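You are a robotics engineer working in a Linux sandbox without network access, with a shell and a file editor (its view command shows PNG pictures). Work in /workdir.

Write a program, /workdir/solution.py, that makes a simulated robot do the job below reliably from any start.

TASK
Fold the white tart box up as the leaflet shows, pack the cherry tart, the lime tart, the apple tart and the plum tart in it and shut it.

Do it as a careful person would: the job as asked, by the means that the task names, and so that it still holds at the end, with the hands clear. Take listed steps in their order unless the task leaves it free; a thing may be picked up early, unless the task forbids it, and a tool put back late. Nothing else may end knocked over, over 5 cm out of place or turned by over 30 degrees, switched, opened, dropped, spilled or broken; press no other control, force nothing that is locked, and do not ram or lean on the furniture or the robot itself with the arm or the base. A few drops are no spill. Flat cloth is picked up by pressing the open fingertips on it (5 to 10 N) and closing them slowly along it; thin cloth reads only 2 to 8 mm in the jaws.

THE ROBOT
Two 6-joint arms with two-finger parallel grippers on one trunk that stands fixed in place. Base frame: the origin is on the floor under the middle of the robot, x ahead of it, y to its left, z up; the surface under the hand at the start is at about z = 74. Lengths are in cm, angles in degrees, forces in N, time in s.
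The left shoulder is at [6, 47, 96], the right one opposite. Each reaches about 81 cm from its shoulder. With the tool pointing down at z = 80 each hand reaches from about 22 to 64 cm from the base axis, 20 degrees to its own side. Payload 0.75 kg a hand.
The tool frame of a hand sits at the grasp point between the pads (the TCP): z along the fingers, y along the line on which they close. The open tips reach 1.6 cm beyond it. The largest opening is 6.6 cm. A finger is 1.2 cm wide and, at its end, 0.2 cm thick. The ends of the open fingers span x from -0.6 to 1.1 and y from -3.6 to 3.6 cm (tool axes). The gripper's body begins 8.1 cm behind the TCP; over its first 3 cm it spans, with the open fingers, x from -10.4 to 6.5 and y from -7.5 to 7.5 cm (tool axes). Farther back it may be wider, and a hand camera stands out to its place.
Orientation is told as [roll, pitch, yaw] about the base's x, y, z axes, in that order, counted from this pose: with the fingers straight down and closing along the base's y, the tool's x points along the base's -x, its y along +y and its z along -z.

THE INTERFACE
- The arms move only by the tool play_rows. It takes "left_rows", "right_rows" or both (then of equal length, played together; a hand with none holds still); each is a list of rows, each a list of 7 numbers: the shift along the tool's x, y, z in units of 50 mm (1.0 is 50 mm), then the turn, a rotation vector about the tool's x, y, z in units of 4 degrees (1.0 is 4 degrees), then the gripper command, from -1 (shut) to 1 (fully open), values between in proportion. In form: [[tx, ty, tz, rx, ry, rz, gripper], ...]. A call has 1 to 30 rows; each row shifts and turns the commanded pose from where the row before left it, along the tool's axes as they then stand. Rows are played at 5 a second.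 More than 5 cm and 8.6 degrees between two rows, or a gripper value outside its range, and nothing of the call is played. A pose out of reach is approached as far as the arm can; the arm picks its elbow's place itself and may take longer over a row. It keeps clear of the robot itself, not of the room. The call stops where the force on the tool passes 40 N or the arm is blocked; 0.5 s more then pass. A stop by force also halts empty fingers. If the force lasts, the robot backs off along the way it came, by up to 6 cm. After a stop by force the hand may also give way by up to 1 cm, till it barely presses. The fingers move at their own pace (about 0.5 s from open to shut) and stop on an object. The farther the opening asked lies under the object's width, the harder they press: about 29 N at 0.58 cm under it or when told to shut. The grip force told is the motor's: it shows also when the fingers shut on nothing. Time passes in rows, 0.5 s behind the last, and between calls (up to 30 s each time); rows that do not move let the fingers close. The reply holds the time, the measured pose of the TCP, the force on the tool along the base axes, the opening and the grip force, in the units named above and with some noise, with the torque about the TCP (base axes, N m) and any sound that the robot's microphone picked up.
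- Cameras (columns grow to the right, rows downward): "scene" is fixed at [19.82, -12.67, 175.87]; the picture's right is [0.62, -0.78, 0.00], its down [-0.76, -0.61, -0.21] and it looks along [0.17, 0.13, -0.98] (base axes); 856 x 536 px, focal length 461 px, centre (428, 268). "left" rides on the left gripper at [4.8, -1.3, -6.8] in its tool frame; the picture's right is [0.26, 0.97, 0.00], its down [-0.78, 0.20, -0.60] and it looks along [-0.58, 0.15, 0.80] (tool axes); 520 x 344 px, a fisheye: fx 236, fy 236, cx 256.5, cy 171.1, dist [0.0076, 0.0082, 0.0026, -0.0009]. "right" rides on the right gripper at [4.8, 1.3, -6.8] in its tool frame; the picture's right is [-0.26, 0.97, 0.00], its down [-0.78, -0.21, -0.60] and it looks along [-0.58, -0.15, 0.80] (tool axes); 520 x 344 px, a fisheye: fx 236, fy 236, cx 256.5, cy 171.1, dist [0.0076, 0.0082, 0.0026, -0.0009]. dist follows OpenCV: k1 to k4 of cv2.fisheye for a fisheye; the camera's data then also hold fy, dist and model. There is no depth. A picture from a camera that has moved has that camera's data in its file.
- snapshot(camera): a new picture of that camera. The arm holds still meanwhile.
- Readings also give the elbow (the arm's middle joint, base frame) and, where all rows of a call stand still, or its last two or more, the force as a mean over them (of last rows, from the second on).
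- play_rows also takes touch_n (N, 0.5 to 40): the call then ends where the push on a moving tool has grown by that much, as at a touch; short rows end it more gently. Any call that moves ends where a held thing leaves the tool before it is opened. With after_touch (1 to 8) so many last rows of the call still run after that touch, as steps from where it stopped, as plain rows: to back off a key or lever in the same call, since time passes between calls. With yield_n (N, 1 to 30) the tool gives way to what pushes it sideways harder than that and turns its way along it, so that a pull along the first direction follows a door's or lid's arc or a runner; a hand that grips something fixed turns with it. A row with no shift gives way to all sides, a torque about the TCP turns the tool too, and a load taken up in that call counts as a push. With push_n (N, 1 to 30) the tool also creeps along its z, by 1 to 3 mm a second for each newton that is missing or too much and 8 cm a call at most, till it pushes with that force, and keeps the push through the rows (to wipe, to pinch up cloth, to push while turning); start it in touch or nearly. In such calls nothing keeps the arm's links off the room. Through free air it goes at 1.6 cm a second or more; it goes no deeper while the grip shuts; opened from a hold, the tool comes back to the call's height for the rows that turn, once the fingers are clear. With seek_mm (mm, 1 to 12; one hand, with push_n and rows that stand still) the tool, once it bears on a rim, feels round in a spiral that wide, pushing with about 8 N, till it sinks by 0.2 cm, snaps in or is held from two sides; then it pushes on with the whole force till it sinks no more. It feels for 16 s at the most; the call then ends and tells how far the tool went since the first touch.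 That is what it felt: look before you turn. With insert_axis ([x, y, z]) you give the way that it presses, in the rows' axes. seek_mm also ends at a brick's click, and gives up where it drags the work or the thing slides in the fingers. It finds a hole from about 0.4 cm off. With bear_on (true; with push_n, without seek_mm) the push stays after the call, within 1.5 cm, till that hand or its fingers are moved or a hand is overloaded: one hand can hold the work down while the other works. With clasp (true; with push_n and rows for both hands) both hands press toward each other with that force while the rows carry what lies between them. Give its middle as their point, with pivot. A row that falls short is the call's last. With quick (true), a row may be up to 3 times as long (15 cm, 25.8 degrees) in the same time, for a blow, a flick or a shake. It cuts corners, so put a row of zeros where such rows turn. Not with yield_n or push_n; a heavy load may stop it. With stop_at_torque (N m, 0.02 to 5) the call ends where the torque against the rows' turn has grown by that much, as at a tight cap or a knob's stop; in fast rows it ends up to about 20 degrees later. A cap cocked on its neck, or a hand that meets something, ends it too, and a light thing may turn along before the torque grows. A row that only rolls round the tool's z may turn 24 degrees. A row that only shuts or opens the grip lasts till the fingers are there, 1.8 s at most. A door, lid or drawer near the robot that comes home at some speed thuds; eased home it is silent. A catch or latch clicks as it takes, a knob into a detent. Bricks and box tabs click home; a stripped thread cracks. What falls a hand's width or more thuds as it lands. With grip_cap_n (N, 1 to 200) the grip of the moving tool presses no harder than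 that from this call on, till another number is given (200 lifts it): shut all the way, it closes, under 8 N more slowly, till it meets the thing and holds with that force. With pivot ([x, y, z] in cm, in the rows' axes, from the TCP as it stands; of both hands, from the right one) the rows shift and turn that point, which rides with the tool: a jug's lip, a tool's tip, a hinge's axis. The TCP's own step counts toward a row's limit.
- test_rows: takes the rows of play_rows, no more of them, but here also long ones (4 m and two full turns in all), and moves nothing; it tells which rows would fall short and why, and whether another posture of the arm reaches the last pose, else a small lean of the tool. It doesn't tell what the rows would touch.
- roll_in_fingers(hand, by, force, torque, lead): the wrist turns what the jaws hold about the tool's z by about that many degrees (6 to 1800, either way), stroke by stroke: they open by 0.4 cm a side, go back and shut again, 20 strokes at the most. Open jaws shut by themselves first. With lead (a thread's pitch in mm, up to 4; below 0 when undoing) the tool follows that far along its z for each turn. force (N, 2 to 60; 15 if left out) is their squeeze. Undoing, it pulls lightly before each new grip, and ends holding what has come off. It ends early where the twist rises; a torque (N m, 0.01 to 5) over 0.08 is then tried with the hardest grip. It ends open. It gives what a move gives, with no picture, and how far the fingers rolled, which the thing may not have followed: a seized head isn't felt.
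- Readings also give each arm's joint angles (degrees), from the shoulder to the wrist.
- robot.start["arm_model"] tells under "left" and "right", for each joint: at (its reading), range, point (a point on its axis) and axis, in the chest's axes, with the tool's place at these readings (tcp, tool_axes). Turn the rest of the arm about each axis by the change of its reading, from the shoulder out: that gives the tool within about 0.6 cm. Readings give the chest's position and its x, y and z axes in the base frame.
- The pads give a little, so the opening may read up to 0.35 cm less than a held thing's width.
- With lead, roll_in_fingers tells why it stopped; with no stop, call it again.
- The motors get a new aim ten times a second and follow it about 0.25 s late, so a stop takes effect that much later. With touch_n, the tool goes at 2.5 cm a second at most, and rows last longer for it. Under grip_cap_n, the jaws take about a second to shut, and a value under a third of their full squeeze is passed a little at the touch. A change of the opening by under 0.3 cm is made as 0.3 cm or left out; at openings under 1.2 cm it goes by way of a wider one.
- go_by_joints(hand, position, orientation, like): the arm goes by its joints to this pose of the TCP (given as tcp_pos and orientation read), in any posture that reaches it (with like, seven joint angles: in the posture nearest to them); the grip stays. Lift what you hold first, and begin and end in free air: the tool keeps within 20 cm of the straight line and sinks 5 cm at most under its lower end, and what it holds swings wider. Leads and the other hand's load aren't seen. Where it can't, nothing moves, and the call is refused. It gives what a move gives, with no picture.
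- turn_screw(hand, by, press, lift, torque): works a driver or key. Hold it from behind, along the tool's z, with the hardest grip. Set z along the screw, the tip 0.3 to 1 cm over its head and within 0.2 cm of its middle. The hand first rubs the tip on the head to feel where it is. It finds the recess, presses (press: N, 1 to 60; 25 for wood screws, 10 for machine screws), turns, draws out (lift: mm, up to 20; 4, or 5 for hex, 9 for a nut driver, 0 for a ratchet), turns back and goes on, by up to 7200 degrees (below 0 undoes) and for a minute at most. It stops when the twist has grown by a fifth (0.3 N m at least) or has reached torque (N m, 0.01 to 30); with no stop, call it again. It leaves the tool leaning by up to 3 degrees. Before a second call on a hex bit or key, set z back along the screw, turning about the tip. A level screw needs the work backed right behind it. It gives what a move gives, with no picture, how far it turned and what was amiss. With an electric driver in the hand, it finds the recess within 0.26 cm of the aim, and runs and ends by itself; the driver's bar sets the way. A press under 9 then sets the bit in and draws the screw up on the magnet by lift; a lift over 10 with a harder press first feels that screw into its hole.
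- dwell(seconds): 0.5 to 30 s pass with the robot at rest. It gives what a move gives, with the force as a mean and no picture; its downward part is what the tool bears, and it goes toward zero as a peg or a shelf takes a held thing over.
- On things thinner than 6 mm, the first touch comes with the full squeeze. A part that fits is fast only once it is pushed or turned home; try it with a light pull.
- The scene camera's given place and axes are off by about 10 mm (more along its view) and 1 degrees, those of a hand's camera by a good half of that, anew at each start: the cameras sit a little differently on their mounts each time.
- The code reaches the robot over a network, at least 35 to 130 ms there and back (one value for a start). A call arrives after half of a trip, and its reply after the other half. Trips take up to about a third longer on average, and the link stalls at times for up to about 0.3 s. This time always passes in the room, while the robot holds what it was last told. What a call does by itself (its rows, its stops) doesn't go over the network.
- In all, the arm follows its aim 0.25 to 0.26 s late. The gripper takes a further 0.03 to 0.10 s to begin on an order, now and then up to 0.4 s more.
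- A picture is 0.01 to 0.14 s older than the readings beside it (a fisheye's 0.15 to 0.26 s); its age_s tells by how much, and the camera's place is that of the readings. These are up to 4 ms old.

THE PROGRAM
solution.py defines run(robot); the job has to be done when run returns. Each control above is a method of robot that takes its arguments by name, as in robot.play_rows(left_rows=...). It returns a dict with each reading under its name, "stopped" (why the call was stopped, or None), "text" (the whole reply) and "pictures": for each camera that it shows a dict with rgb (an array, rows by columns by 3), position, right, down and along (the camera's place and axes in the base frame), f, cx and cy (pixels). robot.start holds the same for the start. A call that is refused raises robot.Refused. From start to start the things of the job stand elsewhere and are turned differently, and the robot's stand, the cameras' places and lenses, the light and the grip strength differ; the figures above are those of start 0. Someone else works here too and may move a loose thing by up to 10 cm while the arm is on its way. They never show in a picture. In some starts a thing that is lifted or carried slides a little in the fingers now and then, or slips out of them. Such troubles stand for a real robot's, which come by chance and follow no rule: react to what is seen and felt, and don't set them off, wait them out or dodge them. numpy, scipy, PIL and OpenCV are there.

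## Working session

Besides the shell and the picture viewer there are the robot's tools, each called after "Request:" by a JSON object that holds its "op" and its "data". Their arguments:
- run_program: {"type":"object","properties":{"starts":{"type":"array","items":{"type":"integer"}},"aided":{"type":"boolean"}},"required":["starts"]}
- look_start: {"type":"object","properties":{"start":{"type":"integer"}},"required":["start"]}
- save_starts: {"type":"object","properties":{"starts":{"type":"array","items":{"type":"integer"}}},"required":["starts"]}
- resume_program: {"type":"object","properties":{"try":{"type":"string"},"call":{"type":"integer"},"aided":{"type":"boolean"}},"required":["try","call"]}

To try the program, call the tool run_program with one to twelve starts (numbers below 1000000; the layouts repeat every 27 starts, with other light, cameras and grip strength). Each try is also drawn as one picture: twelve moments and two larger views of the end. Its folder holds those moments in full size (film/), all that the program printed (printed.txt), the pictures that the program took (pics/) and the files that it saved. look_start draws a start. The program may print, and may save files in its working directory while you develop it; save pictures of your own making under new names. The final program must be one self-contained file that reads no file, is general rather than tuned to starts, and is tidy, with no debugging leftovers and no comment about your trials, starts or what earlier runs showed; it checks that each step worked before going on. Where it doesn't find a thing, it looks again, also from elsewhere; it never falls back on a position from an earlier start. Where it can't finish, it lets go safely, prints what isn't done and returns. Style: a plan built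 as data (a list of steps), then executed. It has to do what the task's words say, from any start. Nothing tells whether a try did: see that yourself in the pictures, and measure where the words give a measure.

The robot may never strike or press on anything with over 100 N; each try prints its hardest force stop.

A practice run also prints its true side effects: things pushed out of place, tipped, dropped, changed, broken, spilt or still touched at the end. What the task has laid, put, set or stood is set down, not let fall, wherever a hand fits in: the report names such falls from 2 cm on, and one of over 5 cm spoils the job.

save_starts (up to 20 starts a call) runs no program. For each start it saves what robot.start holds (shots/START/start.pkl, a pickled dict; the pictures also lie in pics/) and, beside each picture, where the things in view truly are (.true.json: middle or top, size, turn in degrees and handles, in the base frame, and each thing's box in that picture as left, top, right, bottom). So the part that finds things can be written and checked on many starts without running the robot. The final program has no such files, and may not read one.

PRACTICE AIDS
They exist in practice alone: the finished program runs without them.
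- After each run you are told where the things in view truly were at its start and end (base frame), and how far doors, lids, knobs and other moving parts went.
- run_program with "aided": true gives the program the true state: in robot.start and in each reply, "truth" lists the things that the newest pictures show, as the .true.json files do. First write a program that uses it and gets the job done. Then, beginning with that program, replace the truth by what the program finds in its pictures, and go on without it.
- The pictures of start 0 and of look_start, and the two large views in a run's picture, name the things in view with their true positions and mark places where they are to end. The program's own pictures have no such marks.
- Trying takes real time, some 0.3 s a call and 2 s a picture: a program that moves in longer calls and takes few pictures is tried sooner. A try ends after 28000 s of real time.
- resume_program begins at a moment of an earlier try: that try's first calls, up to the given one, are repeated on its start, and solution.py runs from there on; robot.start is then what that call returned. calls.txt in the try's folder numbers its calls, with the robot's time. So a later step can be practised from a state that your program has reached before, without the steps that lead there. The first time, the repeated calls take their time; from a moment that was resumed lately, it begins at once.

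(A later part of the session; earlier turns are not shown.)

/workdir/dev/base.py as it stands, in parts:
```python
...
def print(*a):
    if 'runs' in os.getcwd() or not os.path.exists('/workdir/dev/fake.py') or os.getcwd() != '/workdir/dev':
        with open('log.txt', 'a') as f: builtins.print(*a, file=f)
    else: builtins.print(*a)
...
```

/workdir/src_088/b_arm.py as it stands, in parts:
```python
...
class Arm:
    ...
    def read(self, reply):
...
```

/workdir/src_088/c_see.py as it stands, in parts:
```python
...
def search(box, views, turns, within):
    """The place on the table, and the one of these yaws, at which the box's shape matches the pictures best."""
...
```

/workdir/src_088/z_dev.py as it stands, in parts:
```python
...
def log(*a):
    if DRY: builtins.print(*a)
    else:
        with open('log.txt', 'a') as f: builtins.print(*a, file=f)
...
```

```bash
cd /workdir/src; cat a_geo.py d_job.py i_plan.py
```

```text
"""Fold the tart box as its leaflet shows, pack the four tarts in it and shut it.

The box is a model of hinged panels that is fitted to the pictures; every move is laid out in that model's axes,
and every step looks at what it has done. Lengths are in cm, angles in degrees and forces in N.
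"""
import re
from contextlib import suppress
from functools import cached_property

import cv2
import numpy as np
from scipy.linalg import block_diag
from scipy.spatial.transform import Rotation

TABLE = 74.0
CARD, WALL = 0.3, 5.35
X, Y, Z = np.eye(3)
TOOL_DOWN = np.diag([-1.0, 1.0, -1.0])


# ---------------------------------------------------------------- geometry

def unit(v):
    return np.asarray(v, float) / np.linalg.norm(v)


def sin(deg):
    return np.sin(np.radians(deg))


def cos(deg):
    return np.cos(np.radians(deg))


def asin(value):
    return np.degrees(np.arcsin(np.clip(value, -1, 1)))


def atan2(y, x):
    return np.degrees(np.arctan2(y, x))


def ramp(value, low, high):
    """0 at `low`, 1 at `high`, and level beyond them."""
    return np.clip((value - low) / (high - low), 0, 1)


def expm(v):
    return Rotation.from_rotvec(v).as_matrix()


def logm(R):
    return Rotation.from_matrix(R).as_rotvec()


def rot(axis, deg):
    x, y, z = unit(axis)
    K = np.array([[0, -z, y], [z, 0, -x], [-y, x, 0]])
    return np.eye(3) + sin(deg) * K + (1 - cos(deg)) * K @ K


def heading(deg):
    return np.array([cos(deg), sin(deg), 0.0])


def tool(along, closing):
    """Axes of a tool whose fingers point `along` and close as nearly as can be along `closing`."""
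    z = unit(along)
    y = unit(closing - z * np.dot(closing, z))
    return np.c_[np.cross(y, z), y, z]


class Camera:
    """A picture with the place and the lens it was taken with."""

    def __init__(self, picture):
        self.rgb = picture['rgb']
        self.at = np.array(picture['position'], float)
        axes = np.c_[picture['right'], picture['down'], picture['along']]
        self.R = Rotation.from_matrix(axes).as_matrix()
        self.f = np.array([picture['f'], picture.get('fy') or picture['f']], float)
        self.centre = np.array([picture['cx'], picture['cy']], float)
        self.fisheye = picture.get('model') == 'fisheye'
        self.dist = picture.get('dist')

    def stretch(self, angle):
        return 1 + sum(k * angle ** (2 * i + 2) for i, k in enumerate(self.dist))

    def project(self, points):
        q = (np.asarray(points, float) - self.at) @ self.R
        if not self.fisheye:
            return self.centre + self.f * q[..., :2] / np.maximum(q[..., 2:], 1e-3)
        r = np.linalg.norm(q[..., :2], axis=-1, keepdims=True) + 1e-9
        angle = np.arctan2(r, q[..., 2:])
        return self.centre + self.f * q[..., :2] / r * angle * self.stretch(angle)

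    def rays(self, pixels):
        q = (np.asarray(pixels, float) - self.centre) / self.f
        r = np.linalg.norm(q, axis=-1, keepdims=True) + 1e-9
        angle = r if self.fisheye else np.arctan(r)
        for _ in range(4 if self.fisheye else 0):
            angle = r / self.stretch(angle)
        return np.concatenate([q / r * np.sin(angle), np.cos(angle)], -1) @ self.R.T

    def on_level(self, pixels, z):
        d = self.rays(pixels)
        return self.at + d * (z - self.at[2]) / np.minimum(d[..., 2:], -1e-3)


def sample(image, pixels):
    """The image at these (rows, columns, 2) pixel places; zero outside it."""
    pixels = np.asarray(pixels, np.float32)
    return cv2.remap(image, pixels[..., 0], pixels[..., 1], cv2.INTER_LINEAR)


# ---------------------------------------------------------------- the box

def both_sides(half):
    return half + [(-u, v) for u, v in half[::-1]]


def blank_panels():
    """name: (parent, point on the crease, way from the crease to the free edge, convex outline).

    Places are (u, v) on the flat blank, from the middle of the floor; v runs toward the front wall.
    """
    panels = {
        'floor': (None, None, None, both_sides([(8.15, -8.15), (8.15, 8.15)])),
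        'front': ('floor', (0, 8.15), (0, 1), both_sides([(8.15, 8.15), (8.15, 13.3)])),
        'rim': ('front', (0, 13.3), (0, 1), both_sides([(7.9, 13.3), (7.9, 13.9)])),
        'inner': ('rim', (0, 13.9), (0, 1), both_sides([(7.9, 13.9), (7.6, 18.88)])),
        'back': ('floor', (0, -8.15), (0, -1), both_sides([(8.15, -13.25), (8.15, -8.15)])),
        'lid': ('back', (0, -13.25), (0, -1), both_sides([(7.65, -28.5), (7.65, -13.25)])),
        'flap': ('lid', (0, -28.5), (0, -1), both_sides([(6.05, -32.7), (7.3, -28.5)])),
    }
    side = [(8.15, -7.8), (13.3, -7.8), (13.3, 7.8), (8.15, 7.8)]
    ear = [(8.45, 7.8), (13.13, 7.8), (13.13, 11.7), (12.15, 13.72), (8.45, 13.72)]
    wing = [(7.65, -13.6), (9.3, -14.6), (10.75, -16.2), (12.08, -18.7), (12.08, -26.1), (7.65, -27.9)]
    tab = [(2.86, 18.8), (6.1, 18.8), (6.1, 19.2), (2.86, 19.2)]
    for s, sign in (('+', 1), ('-', -1)):
        panels['side' + s] = ('floor', (8.15 * sign, 0), (sign, 0), [(u * sign, v) for u, v in side])
        panels['wing' + s] = ('lid', (7.65 * sign, -21), (sign, 0), [(u * sign, v) for u, v in wing])
        panels['tab' + s] = ('inner', (4.5 * sign, 18.8), (0, 1), [(u * sign, v) for u, v in tab])
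        for end, way in (('front', 1), ('back', -1)):
            outline = [(u * sign, v * way) for u, v in ear]
            panels[f'{end} ear{s}'] = ('side' + s, (10.8 * sign, 7.8 * way), (0, way), outline)
    return panels


PANELS = blank_panels()
CREASES = list(PANELS)[1:]


def carried_by(name):
    """The creases between the floor and this panel."""
    return [] if name == 'floor' else carried_by(PANELS[name][0]) + [name]


class Slab:
    """A panel of the flat blank: the planes that bound it, and points round its outline."""

    def __init__(self, name):
        outline = np.c_[PANELS[name][3], np.zeros(len(PANELS[name][3]))]
        creases = [PANELS[other][1:3] for other in CREASES if name in (other, PANELS[other][0])]
        normals, limits, white, points, outward, cut = [Z, -Z], [CARD, 0.0], [True, True], [], [], []
        for a, b in zip(outline, np.roll(outline, -1, axis=0)):
            normal = unit(np.cross(b - a, Z))
            normal *= np.sign(normal @ (a - outline.mean(axis=0)))
            normals.append(normal)
            limits.append(normal @ a)
            white.append(any(abs(((a + b)[:2] / 2 - at) @ way) < 0.01 for at, way in creases))
            count = max(int(np.linalg.norm(b - a) / 0.5), 1)
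            points += [a + (b - a) * (i + 0.5) / count for i in range(count)]
            outward += [normal] * count
            cut += [not white[-1]] * count
        self.normals, self.limits, self.white = np.array(normals), np.array(limits), np.array(white)
        self.points, self.outward, self.cut = np.array(points), np.array(outward), np.array(cut)


SLABS = {name: Slab(name) for name in PANELS}


class Box:
    """Where the box lies, and how far each crease is folded (degrees).

    The blank is the same on both sides, so u is always counted away from the robot.
    """

    def __init__(self, x, y, yaw, fold=None):
        self.x, self.y, self.yaw = x, y, yaw
        self.fold = {name: 0.0 for name in CREASES} | (fold or {})

    def but(self, fold):
        return Box(self.x, self.y, self.yaw, self.fold | fold)

    def toward(self, goal, share):
        """The box on its way to where another lies."""
        return Box(self.x + share * (goal.x - self.x), self.y + share * (goal.y - self.y),
                   self.yaw + share * (goal.yaw - self.yaw), self.fold)

    def near(self, goal, slack):
        return np.hypot(self.x - goal.x, self.y - goal.y) < slack and abs(self.yaw - goal.yaw) < 3 * slack

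    @property
    def flip(self):
        """1 where the front wall is toward the robot's left, -1 where it is toward its right."""
        return 1 if cos(self.yaw) > 0 else -1

    @property
    def R(self):
        return rot(Z, self.yaw) * [self.flip, 1, 1]

    def bearing(self, angle):
        """The heading in the room of a way that is turned by this angle from u toward v."""
        return self.yaw + (angle if self.flip > 0 else 180 - angle)

    def point(self, u, v, z=0.0):
        return np.array([self.x, self.y, TABLE]) + self.R @ [u, v, z]

    def local(self, point):
        """(u, v, z) of a point in the room."""
        return (point - self.point(0, 0)) @ self.R

    @cached_property
    def frames(self):
        """For each panel, the turn and the shift that take it from the flat blank into the room."""
        frames = {'floor': (self.R, self.point(0, 0))}
        for name in CREASES:
            parent, crease, way, _ = PANELS[name]
            R, t = frames[parent]
            pivot = np.array([*crease, CARD / 2])
            turn = rot(np.cross([*way, 0], Z), self.fold[name])
            frames[name] = (R @ turn, t + R @ (pivot - turn @ pivot))
        return frames

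    def trace(self, origin, rays, names=PANELS):
        """How far each ray runs before it meets a panel, and whether it meets white there or a cut edge."""
        frames = self.frames
        depth, white = np.full(len(rays), np.inf), np.zeros(len(rays), bool)
        for name in names:
            (R, t), slab = frames[name], SLABS[name]
            closing = (slab.normals @ R.T) @ rays.T + 1e-12
            reach = (slab.limits - slab.normals @ R.T @ (origin - t))[:, None] / closing
            entries = np.where(closing < 0, reach, 0)
            enter = entries.max(axis=0)
            hit = (enter < np.where(closing > 0, reach, np.inf).min(axis=0)) & (enter < depth)
            depth[hit], white[hit] = enter[hit], slab.white[entries[:, hit].argmax(axis=0)]
        return depth, white

    def distance(self, points, names=PANELS):
        """How far each point is from these panels, or a little less."""
        return np.min([((points - t) @ R @ SLABS[name].normals.T - SLABS[name].limits).max(axis=1)
                       for name, (R, t) in self.frames.items() if name in names] + [np.full(len(points), 99.0)], axis=0)


def standing(box):
    """The panels that stand up from the table."""
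    return [name for name in CREASES if sum(box.fold[crease] for crease in carried_by(name)) > 20]
from c_tart import *  # dev
log = print  # dev


# ---------------------------------------------------------------- looking and getting about

TIP_X, TIP_HALF, TIP_Z = 0.45, 0.5, 1.6
SIGN = {'left': 1, 'right': -1}
APART = 2.5    # the least gap between the hands


def facing(camera_heading, lean_heading=0.0, lean=0.0):
    """Tool axes with the hand's camera tipped toward one heading and the fingers leaning toward another."""
    return rot(heading(lean_heading - 90), lean) @ rot(Z, camera_heading) @ TOOL_DOWN


def fingertip(R, finger=0, width=0.0):
    """The lowest place of a finger's end (finger: +1 or -1 along the tool's y, 0 for between them)."""
    return np.array([TIP_X - TIP_HALF * np.clip(R[2, 0] / 0.05, -1, 1), finger * width / 2, TIP_Z])


def raised(pose, z):
    """The same pose with the TCP no lower than z."""
    return Pose(np.r_[pose.p[:2], max(pose.p[2], z)], pose.R, (0, 0, 0), pose.width)


class Stance:
    """A way to hold the hand, in the box's axes: where its camera looks, and where and how far its fingers lean."""

    def __init__(self, box, look, toward=0.0, lean=0.0):
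        self.box, self.R = box, facing(box.bearing(look), box.bearing(toward), lean)

    def at(self, u, v, z, width, finger=(0, 0, 0), push=(0, 0, 0), command=None, rows=1):
        """The end of the finger on the side `finger` (or the place between the two) is at (u, v, z)."""
        which = np.sign(np.round(self.R[:, 1] @ self.box.R @ finger, 3))
        return Pose(self.box.point(u, v, z), self.R, fingertip(self.R, which, width),
                    width if command is None else command, self.box.R @ push, rows)


class Job:
    """The robot, and what it knows of the box."""

    def __init__(self, robot):
        self.robot = robot
        self.arms = Arms(robot)
        self.stand = Stand()
        self.box = None
        self.edge = None
        self.tarts = {}    # where the loose tarts stand on the table
        self.packed = {}    # (u, v) of those in the box
        self.elbow_room = None    # how far each place on the table is from anything in the way
        self.missed = []    # poses of a hand in which it failed to take a tart

    def hand(self, end):
        """The hand that is nearer to the box's front (end = 1) or to its lid (end = -1)."""
        return 'left' if end == self.box.flip else 'right'

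    def bench(self, shift=2.0, whole=False, nearest=39.5):
        """A place for the box where the hands reach it.

        shift: how far from the robot's middle toward the front hand; whole: with room on the table for the near panels.
        """
        x = np.clip(self.edge + 14, nearest, 45.7) if whole else np.clip(self.edge + 9, nearest, 41)
        return Box(x, shift * self.box.flip, 180 * round(self.box.yaw / 180))

    def tip(self, side):
        """(u, v, z) of the place between a hand's fingertips."""
        p, R = self.arms[side].true_pose()
        return self.box.local(p + R @ fingertip(R))

    def view(self, camera):
        picture = self.robot.snapshot(camera=camera)['pictures'][camera]
        return View(picture, self.stand if camera == 'scene' else self.arms[camera])

    def match(self, box, views, scans):
        """The box near this one that fits the pictures best, and the share of its outline that was found."""
        doubt = {name: 1.5 for name, angle in box.fold.items() if abs(angle) > 2} | {'place': 1.5, 'yaw': 3}
        doubt |= {name: 6 for folds in scans for name in folds[0]}
        for reaches in ((24, 16, 10, 6), (10, 6, 4, 3, 3)):
            for folds in scans:
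                box = scan(box, views, folds, self.edge)
            box, share = fit(box, views, doubt, reaches)
        log('   SEE', np.array([box.x, box.y, box.yaw]), {k: round(float(v), 1) for k, v in box.fold.items() if abs(v) > .9}, round(share, 2))  # log
        return box, share

    def look(self, views, scans=()):
        """Bring the box up to date from new pictures. scans: lists of folds to try, for what may have moved far."""
        box, share = self.match(self.box, views, scans)
        if share < SURE:
            views = views + [self.view('scene')]
            found = search(self.box, views, self.box.yaw + np.arange(-32, 33, 4), 13)
            box, share = max((box, share), self.match(found, views, scans), key=lambda result: result[1])
        if share < TRUST:
            raise Stopped('the box is not to be seen as it should be')
        self.box = box

    def room(self, side, way):
        """The least room that a hand has on its way, from the box and from the other hand."""
        other = self.arms[OTHER[side]]
        least = np.inf
        for p, R, width, *_ in way:
            middles, radii = hand_spheres(p, R, width)
            least = min(least, (self.box.distance(middles) - radii).min(),
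                        hand_gap((p, R, width), (*other.want, other.width)) + 1 - APART, ease(side, p, R) + 2)
        return least

    def way_to(self, side, pose):
        """Poses that take a hand to `pose` over whatever is in between."""
        arm = self.arms[side]
        here, best = arm.here(), (-np.inf, None)
        for z in TABLE + np.array([8, 11, 14, 18, 22, 27]):
            up, over = raised(here, z), raised(pose, z)
            over.swing = True
            way = ([up] if here.p[2] < z - 0.5 else []) + [over]
            room = self.room(side, arm.route(way, 3, 10)[int(max(z - here.p[2], 0) / 3):])
            way += [pose] if pose.p[2] < z else []
            if room > best[0] + 0.3:
                best = room, way
            if room > 1.5:
                break
        return best[1]

    def travel(self, **poses):
        """Take hands to these poses: together, or one after the other where they would come too close."""
        pace = {'step': 4.5, 'turn': 8}
        for side in poses:
            self.arms[side].trim = np.zeros(3)
        ways = {side: self.way_to(side, pose) for side, pose in poses.items()}
        if len(ways) == 2:
            one, two = (self.arms[side].route(way, **pace) for side, way in ways.items())
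            if min(hand_gap(one[min(i, len(one) - 1)][:3], two[min(i, len(two) - 1)][:3])
                   for i in range(max(len(one), len(two)))) < APART:
                for side in sorted(ways, key=lambda side: -self.room(side, self.arms[side].route(ways[side], **pace))):
                    self.travel(**{side: poses[side]})
                return
        self.arms.go(ways, rest=2, **pace)
        for side in ways:
            if self.arms[side].adrift:
                self.arms.anchor(side)

    def let_go(self):
        """Open both hands, lift them from wherever they are, and take up their commands anew."""
        for side, arm in self.arms.arm.items():
            for inward in (0, 2, 4):    # toward the shoulder, should the arm be at full stretch
                here = Pose(*arm.want, (0, 0, 0), min(arm.opening + 1.2, WIDE), rows=2)
                back = Pose(here.p + inward * unit(SHOULDER[side] - here.p), here.R, (0, 0, 4), here.width)
                try:
                    self.arms.go({side: [here, back, raised(back, TABLE + 13)]}, step=1, rest=2)
                    self.arms.anchor(side)
                    break
                except Stopped:
                    continue

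    def parked(self, side):
        """Out of the other hand's way, with the box in view."""
        point = np.array([27, 31 * SIGN[side], TABLE + 20])
        toward = self.box.point(0, 0) - point
        return Pose(point, facing(atan2(toward[1], toward[0])), width=WIDE)

    def park(self, *sides):
        poses = {side: self.parked(side) for side in sides}
        poses = {side: pose for side, pose in poses.items() if np.linalg.norm(pose.p - self.arms[side].want[0]) > 2}
        if poses:
            self.travel(**poses)

    def survey(self, scans=()):
        """Look at the box from above both of its ends."""
        self.travel(**{self.hand(end): Stance(self.box, -90 * end, -90 * end, 10).at(-2, 11 * end, 13, WIDE)
                       for end in (1, -1)})
        self.look([self.view(side) for side in SIGN], scans)


def until(done, tries, complaint):
    """Ask for one try after another until done() says so."""
    for count in range(tries):
        if done():
            return
        yield count
    if not done():
        raise Failed(complaint)


def find_box(job):
    """Find the flat blank, and learn from it where the hands and the cameras really are."""
    if job.box is not None:
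        job.park(*SIGN)
    views = [job.view(camera) for camera in ('scene', *SIGN)]
    doubt = {'place': 3, 'yaw': 6}
    job.box, _ = fit(search(Box(45, 0, 0), views[:1], range(-90, 270, 6), 24), views[:1], doubt)
    middle = np.clip(job.box.point(0, -6)[1], -6, 6)
    for side in SIGN:
        job.arms.anchor(side)
    for x, y, z, camera, lean_heading, lean in ((33, 15, 11, -15, 0, 0), (44, 13, 9, -80, 0, 30),
                                                (37, 14, 9, -100, 180, 25), (48, 15, 11, -165, -45, 15)):
        job.travel(**{side: Pose([x, middle + y * sign, TABLE + z], facing(camera * sign, lean_heading * sign, lean))
                      for side, sign in SIGN.items()})
        views += [job.view(side) for side in SIGN]
    balance(job.box, views)
    log('   GAINS', job.stand.gains, *(job.arms[h].gains for h in SIGN))  # log
    job.box, share = fit(job.box, views, doubt, (40, 30, 30, 20, 20, 14, 9, 6, 4, 3, 3), learn=True)
    log('   CAL', np.array([job.box.x, job.box.y, job.box.yaw]), round(share, 2), *(job.arms[h].errors.round(1) for h in SIGN))  # log
    if share < SURE:
        raise Stopped('the flat blank is not to be seen')
from h_lid import *  # dev


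# ---------------------------------------------------------------- the plan

RETRIES = 5


class Step:
    """One entry of the plan: what is to be done, the function that does it, and that function's settings."""

    def __init__(self, task, action, **settings):
        self.task, self.action, self.settings = task, action, settings


PLAN = [
    Step('find the blank', find_box),
    Step('find the tarts', scout),
    Step('make room round the blank', make_room),
    Step('fold up the near side', crease_panel, name='side-', rest=80, peak=147, end=1, station=6, shift=3.5),
    Step('ease the crease of the inner wall', crease_panel, name='inner', rest=22, peak=90, end=1, station=0, shift=3),
    Step('fold up the far side', crease_panel, name='side+', rest=80, peak=147, end=1, station=6.3, shift=5.2),
    Step('turn in the front ears', fold_ears, end=1),
    Step('turn in the back ears', fold_ears, end=-1),
    Step('roll the front wall over the ears', roll_front),
    Step('look at the empty box', Job.survey),
    *(Step(f'pack the {name} tart', pack, name=name) for name in TARTS),
    Step('look at the packed box', Job.survey),
    Step('fold the flap', crease_panel, name='flap', rest=45, peak=100, end=-1, station=0, shift=2),
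    Step('fold the far wing', crease_panel, name='wing+', rest=86, peak=160, end=-1, station=-21, shift=2),
    Step('fold the near wing', crease_panel, name='wing-', rest=86, peak=160, end=-1, station=-21, shift=2),
    Step('look at the open lid', Job.survey),
    Step('shut the lid', shut_lid),
    Step('leave the box safely on the table', push_back),
]


def attempt(job, step):
    """Carry out a step; where it is cut short, let go and take it up again from what is then seen."""
    for _ in range(RETRIES):
        try:
            return step.action(job, **step.settings)
        except Stopped as trouble:
            print(f'Trying again to {step.task}: {trouble}')
            log('   RETRY', trouble)  # log
            job.let_go()
    return step.action(job, **step.settings)


def run(robot):
    job = Job(robot)
    for index, step in enumerate(PLAN):
        try:
            attempt(job, step)
        except (Failed, robot.Refused) as trouble:
            print(f'Giving up: {trouble}. Not done:', '; '.join(left.task for left in PLAN[index:]))
            job.let_go()
            return
    print('The box is folded, packed and shut.')
```

```bash
cd /workdir/src; cat t51.py; cat sn.py; grep -n "" ../runs/088_start1172/log.txt | sed -n '1,400p' | grep -n -E "STEP|SEE|stroke|LEVEL|BITE|RETRY|TRUTH" | tail -50 | cut -c1-260
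```

```text
import sys
from util import *
import i_plan as P
from i_plan import *
import i_plan, g_pack, d_job
G={}
for m in ('a_geo','b_arm','c_see','c_tart','d_job','e_ops','f_roll','g_pack','h_lid','i_plan'): G.update(vars(sys.modules[m]))
def rebuild(run):
    job=load_state(run,1,G); S=snaps(run)
    folder=sorted(glob.glob(f'/workdir/runs/{run}'.rstrip('/')+('' if run.endswith('/') else '*')))[0]
    u=util_un(open(folder+'/state1.pkl','rb')); n1=u.load()[0]
    u=util_un(open(folder+'/state2.pkl','rb')); n2=u.load()[0]
    S=[s for s in S if n1<s[0]<=n2]
    Replay(job,S)
    views=[job.view(c) for n,c,r in list(S)]
    return job,views,S
def util_un(f):
    import util
    u=util._Un(f); u.G=G; return u
if __name__=='__main__':
    ims=[]
    job,views,S=rebuild(sys.argv[1])
    bare=np.zeros(TABLETOP.places.shape[:2],bool)
    for v in views:
        px=v.project(np.dstack([TABLETOP.places,np.full(TABLETOP.places.shape[:2],TABLE)]))
        top=sample(v.rgb.astype(np.float32),px)
        b=TABLETOP.mean(TABLETOP.looks(v,0)['table'],0,0.8)>0.6
        if v.fisheye: bare|=b
        ims+=[np.uint8(np.clip(top,0,255))[::-1,::-1],np.uint8(np.dstack([b]*3)*255)[::-1,::-1]]
    ims.append(np.uint8(np.dstack([bare]*3)*255)[::-1,::-1])
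    montage(ims,4,416)
# sn.py RUN cols width n n n ... : montage of the snapshots with these call numbers
import sys
from util import *
runs=sys.argv[1].split(','); ims=[]; lab=[]
for run in runs:
    S={n:(c,r) for n,c,r in snaps(run)}
    for n in map(int,sys.argv[4:]):
        if n in S: c,r=S[n]; ims.append(r['pictures'][c]['rgb']); lab.append(f'{run[-2:]}:{n} {c}')
montage(ims,int(sys.argv[2]),int(sys.argv[3]),labels=lab)
267:267:   SEE [40.02  5.49  0.62] {'inner': 31.6, 'side-': 81.0} 0.81
270:270:   [206] left TRUTH ([39.8, 5.9, 74.2], 1.0, 0) {'rim': 1.2, 'inner': 29.3, 'side-': 81.3}
272:272:   [208] left TRUTH ([39.8, 5.9, 74.2], 1.0, 0) {'rim': 1.2, 'inner': 29.3, 'side-': 81.3}
273:273:   [209] right TRUTH ([39.8, 5.9, 74.2], 1.0, 0) {'rim': 1.2, 'inner': 29.3, 'side-': 81.3}
274:274:   SEE [39.95  5.42  0.67] {'inner': 31.4, 'side-': 80.8} 0.77
275:275:   stroke -1 0 44 0 1.8
284:284:   LEVEL -2.5 0.59
286:286:   BITE 0.74 of 0.65
288:288:   [220] right TRUTH ([39.5, 5.6, 74.1], 4.0, 0) {'rim': 1.1, 'inner': 29.2, 'side+': 49.4, 'side-': 81.2}
291:291:   [223] left TRUTH ([26.6, 5.2, 88.7], 5.0, 38) {'rim': 1.0, 'inner': 29.0, 'lid': -1.2, 'side+': 19.5}
293:293:   [225] left TRUTH ([32.9, 5.5, 89.0], 4.0, 38) {'rim': 1.0, 'inner': 29.0, 'lid': -1.3, 'side+': 18.8}
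294:294:   [226] right TRUTH ([32.9, 5.5, 89.0], 4.0, 38) {'rim': 1.0, 'inner': 29.0, 'lid': -1.3, 'side+': 18.7}
295:295:   SEE [38.66  4.7   3.14] {'inner': 31.4, 'side+': 6.0, 'side-': 80.8} 0.11
296:296:   [227] scene TRUTH ([32.9, 5.5, 89.0], 4.0, 38) {'rim': 1.0, 'inner': 29.0, 'lid': -1.3, 'side+': 18.6}
297:297:   SEE [33.91  5.62  4.62] {'inner': 31.4, 'side-': 80.8} 0.1
298:298:   RETRY the box is not to be seen as it should be
303:303:   [234] left TRUTH ([26.5, 5.0, 88.8], 5.0, 38) {'rim': 1.0, 'inner': 29.0, 'lid': -1.3, 'side+': 18.2}
305:305:   [236] left TRUTH ([32.7, 5.3, 89.0], 5.0, 38) {'rim': 1.0, 'inner': 29.0, 'lid': -1.3, 'side+': 18.1}
306:306:   [237] right TRUTH ([32.7, 5.3, 89.0], 5.0, 38) {'rim': 1.0, 'inner': 29.0, 'lid': -1.3, 'side+': 18.1}
307:307:   SEE [38.58  4.83  2.75] {'inner': 31.4, 'side+': 5.1, 'side-': 80.8} 0.09
308:308:   [238] scene TRUTH ([32.7, 5.3, 89.0], 5.0, 38) {'rim': 1.0, 'inner': 29.0, 'lid': -1.3, 'side+': 18.1}
309:309:   SEE [32.93  4.4   3.75] {'inner': 31.4, 'side+': -3.0, 'side-': 80.8} 0.14
310:310:   RETRY the box is not to be seen as it should be
315:315:   [245] left TRUTH ([26.5, 5.2, 89.0], 5.0, 38) {'inner': 29.0, 'lid': -1.3, 'side+': 17.8, 'side-': 81.0}
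317:317:   [247] left TRUTH ([32.8, 5.5, 89.3], 5.0, 38) {'inner': 29.0, 'lid': -1.3, 'side+': 17.8}
318:318:   [248] right TRUTH ([32.8, 5.5, 89.3], 5.0, 38) {'inner': 29.0, 'lid': -1.3, 'side+': 17.8}
319:319:   SEE [38.94  4.66  2.52] {'inner': 31.4, 'side+': 6.0, 'side-': 80.8} 0.07
320:320:   [249] scene TRUTH ([32.8, 5.5, 89.3], 5.0, 38) {'inner': 29.0, 'lid': -1.3, 'side+': 17.8}
321:321:   SEE [33.16  4.6   4.59] {'inner': 31.4, 'side+': -6.9, 'side-': 80.8} 0.12
322:322:   RETRY the box is not to be seen as it should be
327:327:   [256] left TRUTH ([26.7, 5.1, 88.9], 5.0, 38) {'inner': 29.0, 'lid': -1.3, 'side+': 17.7, 'side-': 81.0}
329:329:   [258] left TRUTH ([33.0, 5.4, 89.2], 5.0, 38) {'inner': 29.0, 'lid': -1.3, 'side+': 17.6}
330:330:   [259] right TRUTH ([33.0, 5.4, 89.2], 5.0, 38) {'inner': 29.0, 'lid': -1.3, 'side+': 17.6}
331:331:   SEE [38.69  4.77  3.01] {'inner': 31.4, 'side+': 5.9, 'side-': 80.8} 0.09
332:332:   [260] scene TRUTH ([33.0, 5.4, 89.2], 5.0, 38) {'inner': 29.0, 'lid': -1.3, 'side+': 17.6}
333:333:   SEE [33.55  4.64  4.93] {'inner': 31.4, 'side+': 3.0, 'side-': 80.8} 0.13
334:334:   RETRY the box is not to be seen as it should be
339:339:   [267] left TRUTH ([26.5, 5.2, 88.9], 5.0, 38) {'inner': 29.0, 'lid': -1.3, 'side+': 17.5}
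341:341:   [269] left TRUTH ([32.8, 5.5, 89.2], 5.0, 38) {'inner': 29.0, 'lid': -1.3, 'side+': 17.5}
342:342:   [270] right TRUTH ([32.8, 5.5, 89.2], 5.0, 38) {'inner': 29.0, 'lid': -1.3, 'side+': 17.5}
343:343:   SEE [38.67  4.85  2.71] {'inner': 31.4, 'side+': 5.8, 'side-': 80.8} 0.09
344:344:   [271] scene TRUTH ([32.8, 5.5, 89.2], 5.0, 38) {'inner': 29.0, 'lid': -1.3, 'side+': 17.5}
345:345:   SEE [33.36  5.    4.88] {'inner': 31.4, 'side+': 3.4, 'side-': 80.8} 0.08
346:346:   RETRY the box is not to be seen as it should be
351:351:   [278] left TRUTH ([26.4, 5.1, 88.8], 5.0, 38) {'inner': 29.0, 'lid': -1.3, 'side+': 17.5}
353:353:   [280] left TRUTH ([32.6, 5.5, 89.2], 5.0, 38) {'inner': 29.0, 'lid': -1.3, 'side+': 17.5}
354:354:   [281] right TRUTH ([32.6, 5.5, 89.2], 5.0, 38) {'inner': 29.0, 'lid': -1.3, 'side+': 17.5}
355:355:   SEE [38.51  4.79  2.79] {'inner': 31.4, 'side+': 5.2, 'side-': 80.8} 0.09
356:356:   [282] scene TRUTH ([32.6, 5.5, 89.2], 5.0, 38) {'inner': 29.0, 'lid': -1.3, 'side+': 17.5}
357:357:   SEE [32.86  4.65  4.25] {'inner': 31.4, 'side+': -5.7, 'side-': 80.8} 0.13
```

```bash
cd /workdir/src; cat b_arm.py
```

```text
from a_geo import *  # dev


# ---------------------------------------------------------------- the arms

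UPPER_ARM, FOREARM, HAND = 30.59, 30.0, 19.97
WIDE = 6.6
GIVE = 0.01 / np.array([1.2, 4.3, 3.2, 0.45, 1.2, 0.3])    # degrees per N cm
STICTION = np.array([0.22, 0.58, 0.46, 0.11, 0.1, 0.32])    # degrees
SAG = np.array([0, 0.0233, 0.022, 0.16, 0.13, 0])    # degrees per cm that the hand's weight hangs out
SHOULDER = {'left': np.array([6.0, 47.0, 96.0]), 'right': np.array([6.0, -47.0, 96.0])}
OTHER = {'left': 'right', 'right': 'left'}


def joints_for(side, p, R):
    """Waist, upper arm and forearm (both from upright), forearm roll, wrist pitch and wrist roll, in degrees."""
    wrist = p - HAND * R[:, 2] - SHOULDER[side]
    d = min(np.linalg.norm(wrist), UPPER_ARM + FOREARM - 0.01)
    waist = atan2(wrist[1], wrist[0])
    upper = np.degrees(np.arctan2(np.hypot(*wrist[:2]), wrist[2])
                       - np.arccos((UPPER_ARM ** 2 + d * d - FOREARM ** 2) / (2 * UPPER_ARM * d)))
    elbow = 180 - np.degrees(np.arccos((UPPER_ARM ** 2 + FOREARM ** 2 - d * d) / (2 * UPPER_ARM * FOREARM)))
    M = (rot(Z, waist) @ rot(Y, upper + elbow)).T @ R
    hand = np.degrees([np.arctan2(M[1, 2], M[0, 2]), np.arccos(np.clip(M[2, 2], -1, 1)), np.arctan2(M[2, 1], -M[2, 0])])
    return np.r_[waist, upper, elbow, hand]


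def chain(side, q):
    """The tool's place and axes at these joint angles, and how it moves with each joint (cm, radians)."""
    p, R, axes = SHOULDER[side], np.eye(3), []
    for angle, axis, length in zip(q, (Z, Y, Y, Z, Y, Z), (0, UPPER_ARM, FOREARM, 0, 0, HAND)):
        axes.append((R @ axis, p))
        R = R @ rot(axis, angle)
        p = p + length * R[:, 2]
    return p, R, np.array([np.r_[np.cross(axis, p - at), axis] for axis, at in axes]).T


def sag(side, q):
    """How far the hand's weight turns each joint from what it is told."""
    _, R, levers = chain(side, q)
    return SAG * (np.r_[-Z, np.cross(17 * R[:, 2], Z)] @ levers)


def finger_balls():
    """Balls that fill a finger, a flat wedge: x, how far out from the pad, z and radius."""
    balls = []
    for z in (1.3, 0.4, -0.7, -1.9, -3.1, -4.5, -6.4):
        low, high, half = max(0.49 * z - 0.75, -3), min(1.65 - 0.35 * z, 3.2), 0.3 - 0.12 * z
        balls += [(x, half, z, half + 0.12) for x in np.linspace(low + half, high - half, 3)]
    return np.array(balls)


FINGER = finger_balls()
BODY = np.array([[0, y, -9.5, 1.9] for y in range(-6, 7, 2)] + [[0, 0, z, 3.6] for z in (-12, -15, -18, -21)]
                + [[-8, 0, -9.8, 2.8], [-5, 0, -11.5, 2.0], [4.8, 0, -8, 2.2], [4.5, 0, -10, 2.2]])


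def hand_spheres(p, R, width):
    """Balls that fill the hand: middles and radii."""
    finger = FINGER + [0, width / 2, 0, 0]
    balls = np.vstack([finger, finger * [1, -1, 1, 1], BODY])
    return p + balls[:, :3] @ R.T, balls[:, 3]


def hand_gap(one, two):
    (P, r), (Q, s) = hand_spheres(*one), hand_spheres(*two)
    return (np.linalg.norm(P[:, None] - Q, axis=2) - r[:, None] - s).min()


def ease(side, p, R):
    """How far this pose lies inside the arm's limits, in about centimetres; below zero it is not to be used."""
    q = joints_for(side, p, R)
    reach = np.linalg.norm(p - HAND * R[:, 2] - SHOULDER[side])
    middles, radii = hand_spheres(p, R, WIDE)
    off_body = (np.maximum(middles[:, 0] - 17.5, middles[:, 2] - 84) - radii).min()
    return min(59.6 - reach, (80 - q[1]) / 3, (123 - q[4]) / 3, (q[4] - 12) / 3, (170 - abs(q[5])) / 3,
               (168 - abs(q[3])) / 3, off_body)


class Failed(Exception):
    """A step did not do what it should."""


class Stopped(Failed):
    """A step was cut short by something that another try may get round."""


class Pose:
    """A point `tip` of the tool (tool axes) is to be at `point`, pushing on the room with `push` (N)."""

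    def __init__(self, point, R, tip=(0, 0, 1.6), width=None, push=(0, 0, 0), rows=1, swing=False):
        self.R, self.tip, self.push = R, np.array(tip, float), np.array(push, float)
        self.p = np.array(point, float) - R @ self.tip
        self.width, self.rows, self.swing = width, rows, swing


class Arm:
    """One arm: turns poses in the room into rows, allowing for its soft joints and for what its readings miss."""

    def __init__(self, side, reply):
        self.side = side
        self.width = WIDE
        self.slack = np.zeros(6)
        self.errors = np.zeros(15)    # joint zeros, shoulder's shift, camera's shift and turn on its mount
        self.spread = np.diag(np.r_[1.0, 0.6, 0.6, 3.5, 1.5, 0.6, [0.45] * 3, [0.6] * 3, [0.6] * 3] ** 2)
        self.gains = np.ones(3, np.float32)    # of its camera's red, green and blue
        self.read(reply)
        self.restart()

    def read(self, reply):
        self.p = np.array(reply[self.side + '_tcp_pos'], float)
        self.R = Rotation.from_euler('xyz', reply[self.side + '_orientation'], degrees=True).as_matrix() @ TOOL_DOWN
        self.opening = reply[self.side + '_width']
        self.squeeze = reply[self.side + '_finger_force']
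        self.force = np.array(reply[self.side + '_wrist_force'], float)
        self.torque = np.array(reply[self.side + '_torque'], float)
        self.joints = reply[self.side + '_joint angles']

    def true_pose(self, p=None, R=None, errors=None):
        """Where the tool really is when it is read to be at this pose (the present one if none is given)."""
        errors = self.errors if errors is None else errors
        q = joints_for(self.side, *((self.p, self.R) if p is None else (p, R)))
        p, R, _ = chain(self.side, q + errors[:6])
        return p + errors[6:9], R

    def here(self, width=None):
        """The pose that the tool was last sent to."""
        return Pose(*self.want, (0, 0, 0), width)

    def miss(self, pose):
        """The way from where the tool's tip is to where this pose has it."""
        p, R = self.true_pose()
        return pose.p - p + (pose.R - R) @ pose.tip

    def camera_pose(self, camera, p, R, errors):
        """Where a camera that was read at `camera`, with the tool at (p, R), really was."""
        at, axes = self.true_pose(p, R, errors)
        return (at + axes @ (R.T @ (camera[0] - p) + errors[9:12]),
                axes @ expm(np.radians(errors[12:])) @ R.T @ camera[1])

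    def halt(self):
        """After a stop the robot holds the arm where it is, by a command that can only be guessed."""
        q = joints_for(self.side, self.p, self.R)
        self.aim, self.adrift = chain(self.side, q - sag(self.side, q))[:2], True

    def restart(self):
        """Go on from where the arm is read to be."""
        self.halt()
        self.want = self.told = self.true_pose()
        self.tip, self.push, self.trim = np.zeros((3, 3))

    def route(self, poses, step, turn):
        """One (place, axes, opening, tip, push) for each row on the way through these poses."""
        (p0, R0), push0, width, way = self.want, self.push, self.width, []
        for pose in poses:
            width = width if pose.width is None else pose.width
            a, b = p0 + R0 @ pose.tip, pose.p + pose.R @ pose.tip
            if pose.swing:
                q0, q1 = joints_for(self.side, p0, R0), joints_for(self.side, pose.p, pose.R)
                marks = [chain(self.side, q0 + (q1 - q0) * t)[:2] for t in np.linspace(0, 1, 7)]
                marks = [(p + R @ pose.tip, R) for p, R in marks]
                for (point, _), z in zip(marks, np.linspace(a[2], b[2], 7)):
                    point[2] = max(point[2], z)
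                marks[0], marks[-1] = (a, R0), (b, pose.R)
            else:
                marks = [(a, R0), (b, pose.R)]
            legs = [(a, b - a, Ra, logm(Ra.T @ Rb)) for (a, Ra), (b, Rb) in zip(marks, marks[1:])]
            needs = np.cumsum([0] + [max(np.linalg.norm(d) / step, np.degrees(np.linalg.norm(r)) / turn, 1e-6)
                                     for _, d, _, r in legs])
            count = max(pose.rows, int(np.ceil(needs[-1])))
            for share in np.arange(1, count + 1) / count:
                at = np.interp(share * needs[-1], needs, np.arange(len(needs)))
                k = min(int(at), len(legs) - 1)
                start, shift, R, turned = legs[k]
                R = R @ expm(turned * (at - k))
                way.append((start + shift * (at - k) - R @ pose.tip, R, width, pose.tip,
                            push0 + (pose.push - push0) * share))
            p0, R0, push0 = pose.p, pose.R, pose.push
        return way

    def row(self, p, R, width, tip, push):
        """The row that takes the tool to this pose."""
        q, before = (joints_for(self.side, at - self.errors[6:9], axes) for at, axes in ((p + self.trim, R), self.told))
        self.slack = np.clip(self.slack + (q - before) / 0.12, -1, 1)
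        self.want, self.told, self.width, self.tip, self.push = (p, R), (p + self.trim, R), width, tip, push
        give = GIVE * (np.r_[push, np.cross(R @ tip, push)] @ chain(self.side, q)[2])
        p, R, _ = chain(self.side, q - self.errors[:6] + give - sag(self.side, q) + STICTION * self.slack)
        at, axes = self.aim
        shift, turn = axes.T @ (p - at), np.degrees(logm(axes.T @ R))
        over = max(1, np.linalg.norm(shift) / 4.95, np.linalg.norm(turn) / 8.5)
        shift, turn = shift / over, turn / over
        self.aim = at + axes @ shift, axes @ expm(np.radians(turn))
        return [float(v) for v in (*shift / 5, *turn / 4, np.clip(2 * width / WIDE - 1, -1, 1))]


class Arms:
    """Both arms of the robot."""

    def __init__(self, robot):
        self.robot = robot
        self.arm = {side: Arm(side, robot.start) for side in SHOULDER}
        self.clicks = 0

    def __getitem__(self, side):
        return self.arm[side]

    def go(self, poses, step=3.5, turn=7.0, rest=0, folding=True, **options):
        """Move the hands named in `poses` through their poses together."""
        ways = {side: self[side].route(way, step, turn) for side, way in poses.items()}
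        first, count = 0, max(len(way) for way in ways.values()) + rest
        while first < count:
            span = range(first, min(first + 30, count))
            rows = {side + '_rows': [self[side].row(*way[min(i, len(way) - 1)]) for i in span]
                    for side, way in ways.items()}
            reply = self.robot.play_rows(**rows, **options)
            for arm in self.arm.values():
                arm.read(reply)
            self.clicks += sum(line.count('click') for line in reply['text'].splitlines() if line.startswith('heard'))
            stopped = reply['stopped'] or ('a pose is out of reach' if 'out of reach' in reply['text'] else '')
            if folding and 'left the tool' in stopped:    # card that gives way in the jaws feels like a lost load
                first += int(re.search(r'row (\d+)', stopped)[1])
                for side, arm in self.arm.items():
                    arm.halt()
                    if arm.push.any():    # a stop also takes the push off a hand that holds the box down
                        ways.setdefault(side, [(*arm.want, arm.width, arm.tip, arm.push)])
            elif stopped:
                for arm in self.arm.values():
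                    arm.restart()
                raise Stopped(stopped)
            else:
                first = span.stop

    def settle(self, side, pose, within=0.15, **options):
        """Go to a pose, and trim the hand's commands from here on by what the readings show it to miss."""
        arm = self[side]
        for _ in range(3):
            self.go({side: [pose]}, rest=1, **options)
            miss = arm.miss(pose)
            if np.linalg.norm(miss) < within:
                return
            arm.trim = np.clip(arm.trim + 0.7 * miss, -1, 1)

    def anchor(self, side):
        """Tell an arm in free air its pose outright, so that the rows after it start from a known command."""
        arm = self[side]
        p, R = arm.aim
        orientation = Rotation.from_matrix(R @ TOOL_DOWN).as_euler('xyz', degrees=True)
        with suppress(self.robot.Refused):
            arm.read(self.robot.go_by_joints(hand=side, position=p.tolist(), orientation=orientation.tolist(),
                                             like=arm.joints))
            arm.adrift = False
```

```bash
cd /workdir/src; sed -n 270,292p ../runs/088_start1172/log.txt | cut -c1-300; python3 sn.py 088_start1172/ 3 520 208 209 220 223 225 226
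```

```text
   [206] left TRUTH ([39.8, 5.9, 74.2], 1.0, 0) {'rim': 1.2, 'inner': 29.3, 'side-': 81.3}
[207] t=288 l want [ 2.45  5.85 12.1 ] off [ 0.37  0.3  -0.13] r [-0.2 -0.2  0.1] F [-7.  6.  1.] T [-0.01 -0.05  0.06] w 6.56 gf 0.1
   [208] left TRUTH ([39.8, 5.9, 74.2], 1.0, 0) {'rim': 1.2, 'inner': 29.3, 'side-': 81.3}
   [209] right TRUTH ([39.8, 5.9, 74.2], 1.0, 0) {'rim': 1.2, 'inner': 29.3, 'side-': 81.3}
   SEE [39.95  5.42  0.67] {'inner': 31.4, 'side-': 80.8} 0.77
   stroke -1 0 44 0 1.8
[210] t=290 l want [7.2  6.3  3.01] off [0.22 0.22 0.02] r [-0.1 -0.3  0.1] F [-8.  6.  2.] T [-0.   -0.08  0.02] w 6.56 gf 0.1
[211] t=291 l want [7.2 6.3 0.8] off [ 0.17  0.3  -0.17] r [-0.1 -0.3  0.1] F [-3.  2.  3.] T [-0.05 -0.03  0.04] w 6.56 gf 0.0
[212] t=293 l want [7.2 6.3 0.8] off [ 0.16 -0.05  0.11] r [-0.1 -0.2  0.6] F [-8.  7.  0.] T [-0.08 -0.06 -0.08] w 6.56 gf 0.0
[213] t=294 l want [7.2 6.3 0.8] off [-0.15  0.1  -0.45] r [-0.1  0.   0.6] F [ 6. -5. -3.] T [ 0.02 -0.08  0.03] w 6.56 gf 0.1
[214] t=295 l want [7.99 6.3  0.28] off [-0.19  0.23  0.04] r [0.4 0.2 0.5] F [-4.  4. 19.] T [-0.05  0.76  0.05] w 6.6 gf 1.0
[215] t=297 l want [7.99 6.3  0.27] off [-0.17  0.22  0.04] r [ 0.3  0.2 -0. ] F [-8.  6. 20.] T [-0.    0.65  0.05] w 6.6 gf 1.1
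[216] t=298 l want [7.99 6.3  0.27] off [-0.19  0.2   0.06] r [ 0.5  0.2 -0. ] F [-7.  7. 21.] T [-0.08  0.32  0.11] w 6.6 gf 1.4
[217] t=300 l want [7.99 6.3  0.27] off [-0.17  0.19  0.07] r [ 0.6  0.  -0.1] F [-11.   8.  22.] T [-0.11 -0.13  0.17] w 6.58 gf 0.2
   LEVEL -2.5 0.59
[218] t=302 l want [7.93 6.3  0.26] off [0.2  0.17 0.07] r [ 0.3 -0.4 -0. ] F [ 2. -0. 11.] T [-0.07  0.35  0.02] w 6.19 gf 9.6
   BITE 0.74 of 0.65
[219] t=305 l want [7.2 6.3 0.3] off [-0.11  0.29  0.06] r [-1.2  1.   2.3] F [ 8. -2. 15.] T [-0.06  0.13 -0.03] w 5.18 gf 5.4
   [220] right TRUTH ([39.5, 5.6, 74.1], 4.0, 0) {'rim': 1.1, 'inner': 29.2, 'side+': 49.4, 'side-': 81.2}
[221] t=308 l want [7.2 6.3 8. ] off [-0.01 -0.07  0.32] r [ 0.2 -0.2  0.1] F [-7.  6. -0.] T [ 0.06 -0.11  0.03] w 6.6 gf 0.3
[222] t=310 l want [-3.55  5.85 12.1 ] off [-0.05  0.04 -0.53] r [0.4 0.  0.2] F [ 4. -6. -2.] T [ 0.05 -0.09 -0.08] w 6.59 gf 0.1
   [223] left TRUTH ([26.6, 5.2, 88.7], 5.0, 38) {'rim': 1.0, 'inner': 29.0, 'lid': -1.2, 'side+': 19.5}
[224] t=311 l want [ 2.45  5.85 12.1 ] off [ 0.31  0.2  -0.18] r [-0.2 -0.4  0.1] F [-6.  6.  0.] T [ 0.07 -0.13 -0.05] w 6.59 gf 0.1
(1560, 688)
```

View /tmp/m.png

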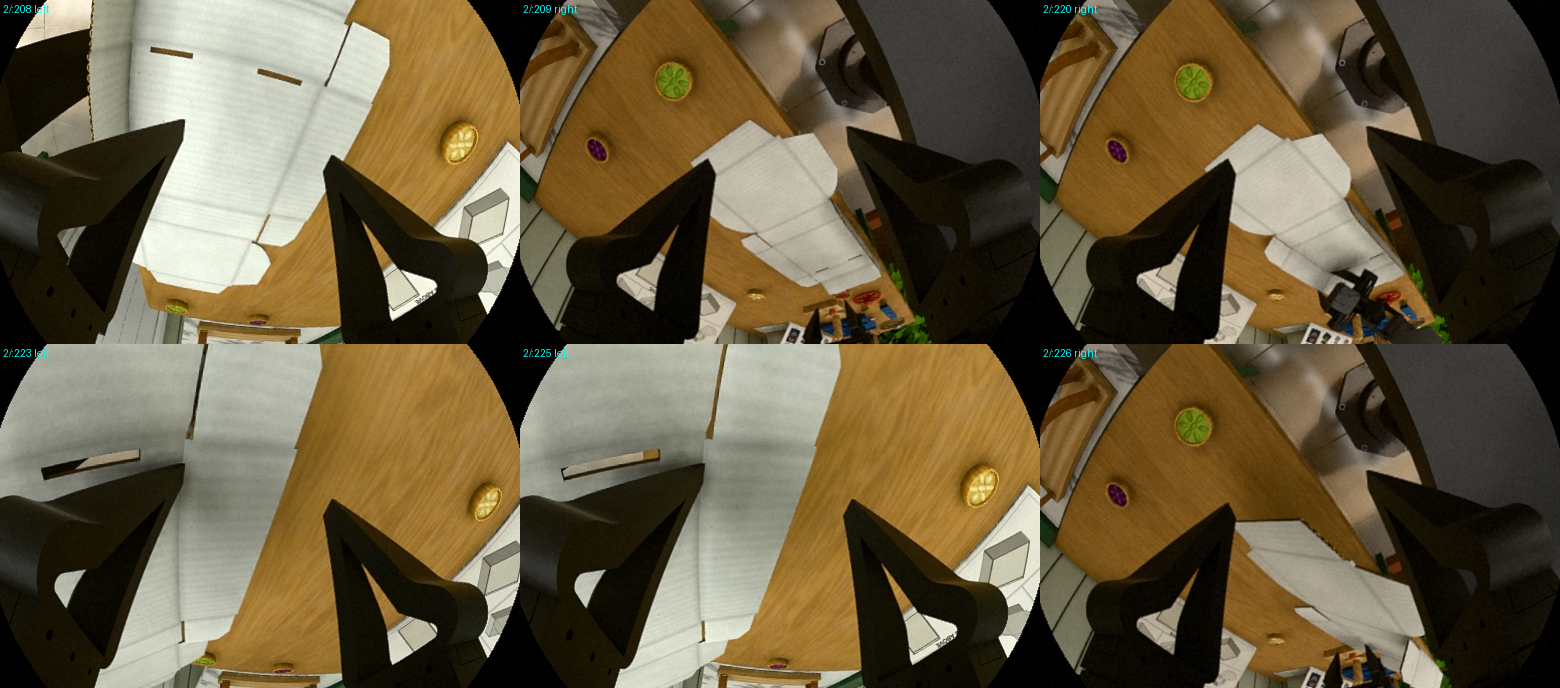

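```bash
cd /workdir/src; cat > t90.py <<'E'
import glob,re,sys
import numpy as np
rows=[]
for f in sorted(glob.glob('/workdir/runs/08[4-8]_start*/log.txt')):
    L=open(f).read().splitlines(); step=None; first=True
    for i,l in enumerate(L):
        if l.startswith('=='): step=l; first=True
        if 'BITE' in l and first and step and ('far side' in step or 'near side' in step):
            first=False
            m=re.search(r'w ([\d.]+) gf ([\d.]+)',L[i+1]); 
            t=[x for x in L[i+1:i+4] if 'TRUTH' in x]; tb=[x for x in L[:i] if 'TRUTH' in x][-1:]; see=[x for x in L[:i] if 'SEE' in x][-1]
            st=[x for x in L[:i] if 'stroke' in x][-1]
            if not t: continue
            a=re.search(r'\(\[([-\d.]+), ([-\d.]+), [\d.]+\], ([-\d.]+)',t[0]); b=re.search(r'\(\[([-\d.]+), ([-\d.]+), [\d.]+\], ([-\d.]+)',tb[0])
            s=re.search(r'SEE \[ *([-\d.]+) +([-\d.]+) +([-\d.]+)',see)
            nm='side+' if 'far' in step else 'side-'
            ang=re.search(r"'side[+-]': ([\d.]+)",t[0])
            print(f[14:27],nm,st.split()[1:4],'bite',l.split()[1],'w',m[1],'gf',m[2],'est-true dx %.2f'%(float(s[1])-float(b[1])),'moved dx %.1f dyaw %.0f'%(float(a[1])-float(b[1]),float(a[3])-float(b[3])),re.findall(r"'side[+-]': ([\d.]+)",t[0]))
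E
grep -m5 -n "^[^[ ]" ../runs/088_start1172/log.txt; python3 t90.py | sort -k2,2 -s | cut -c1-140 | tail -100
```

```text
1:STEP 0 after call 0 t=0 find_box []
23:STEP 1 after call 17 t=15 scout []
41:STEP 2 after call 29 t=29 make_room []
79:STEP 3 after call 60 t=78 crease_panel ['side-', 80, 147, 1, 6, 3.5]
210:STEP 4 after call 162 t=218 crease_panel ['inner', 22, 90, 1, 0, 3]
```

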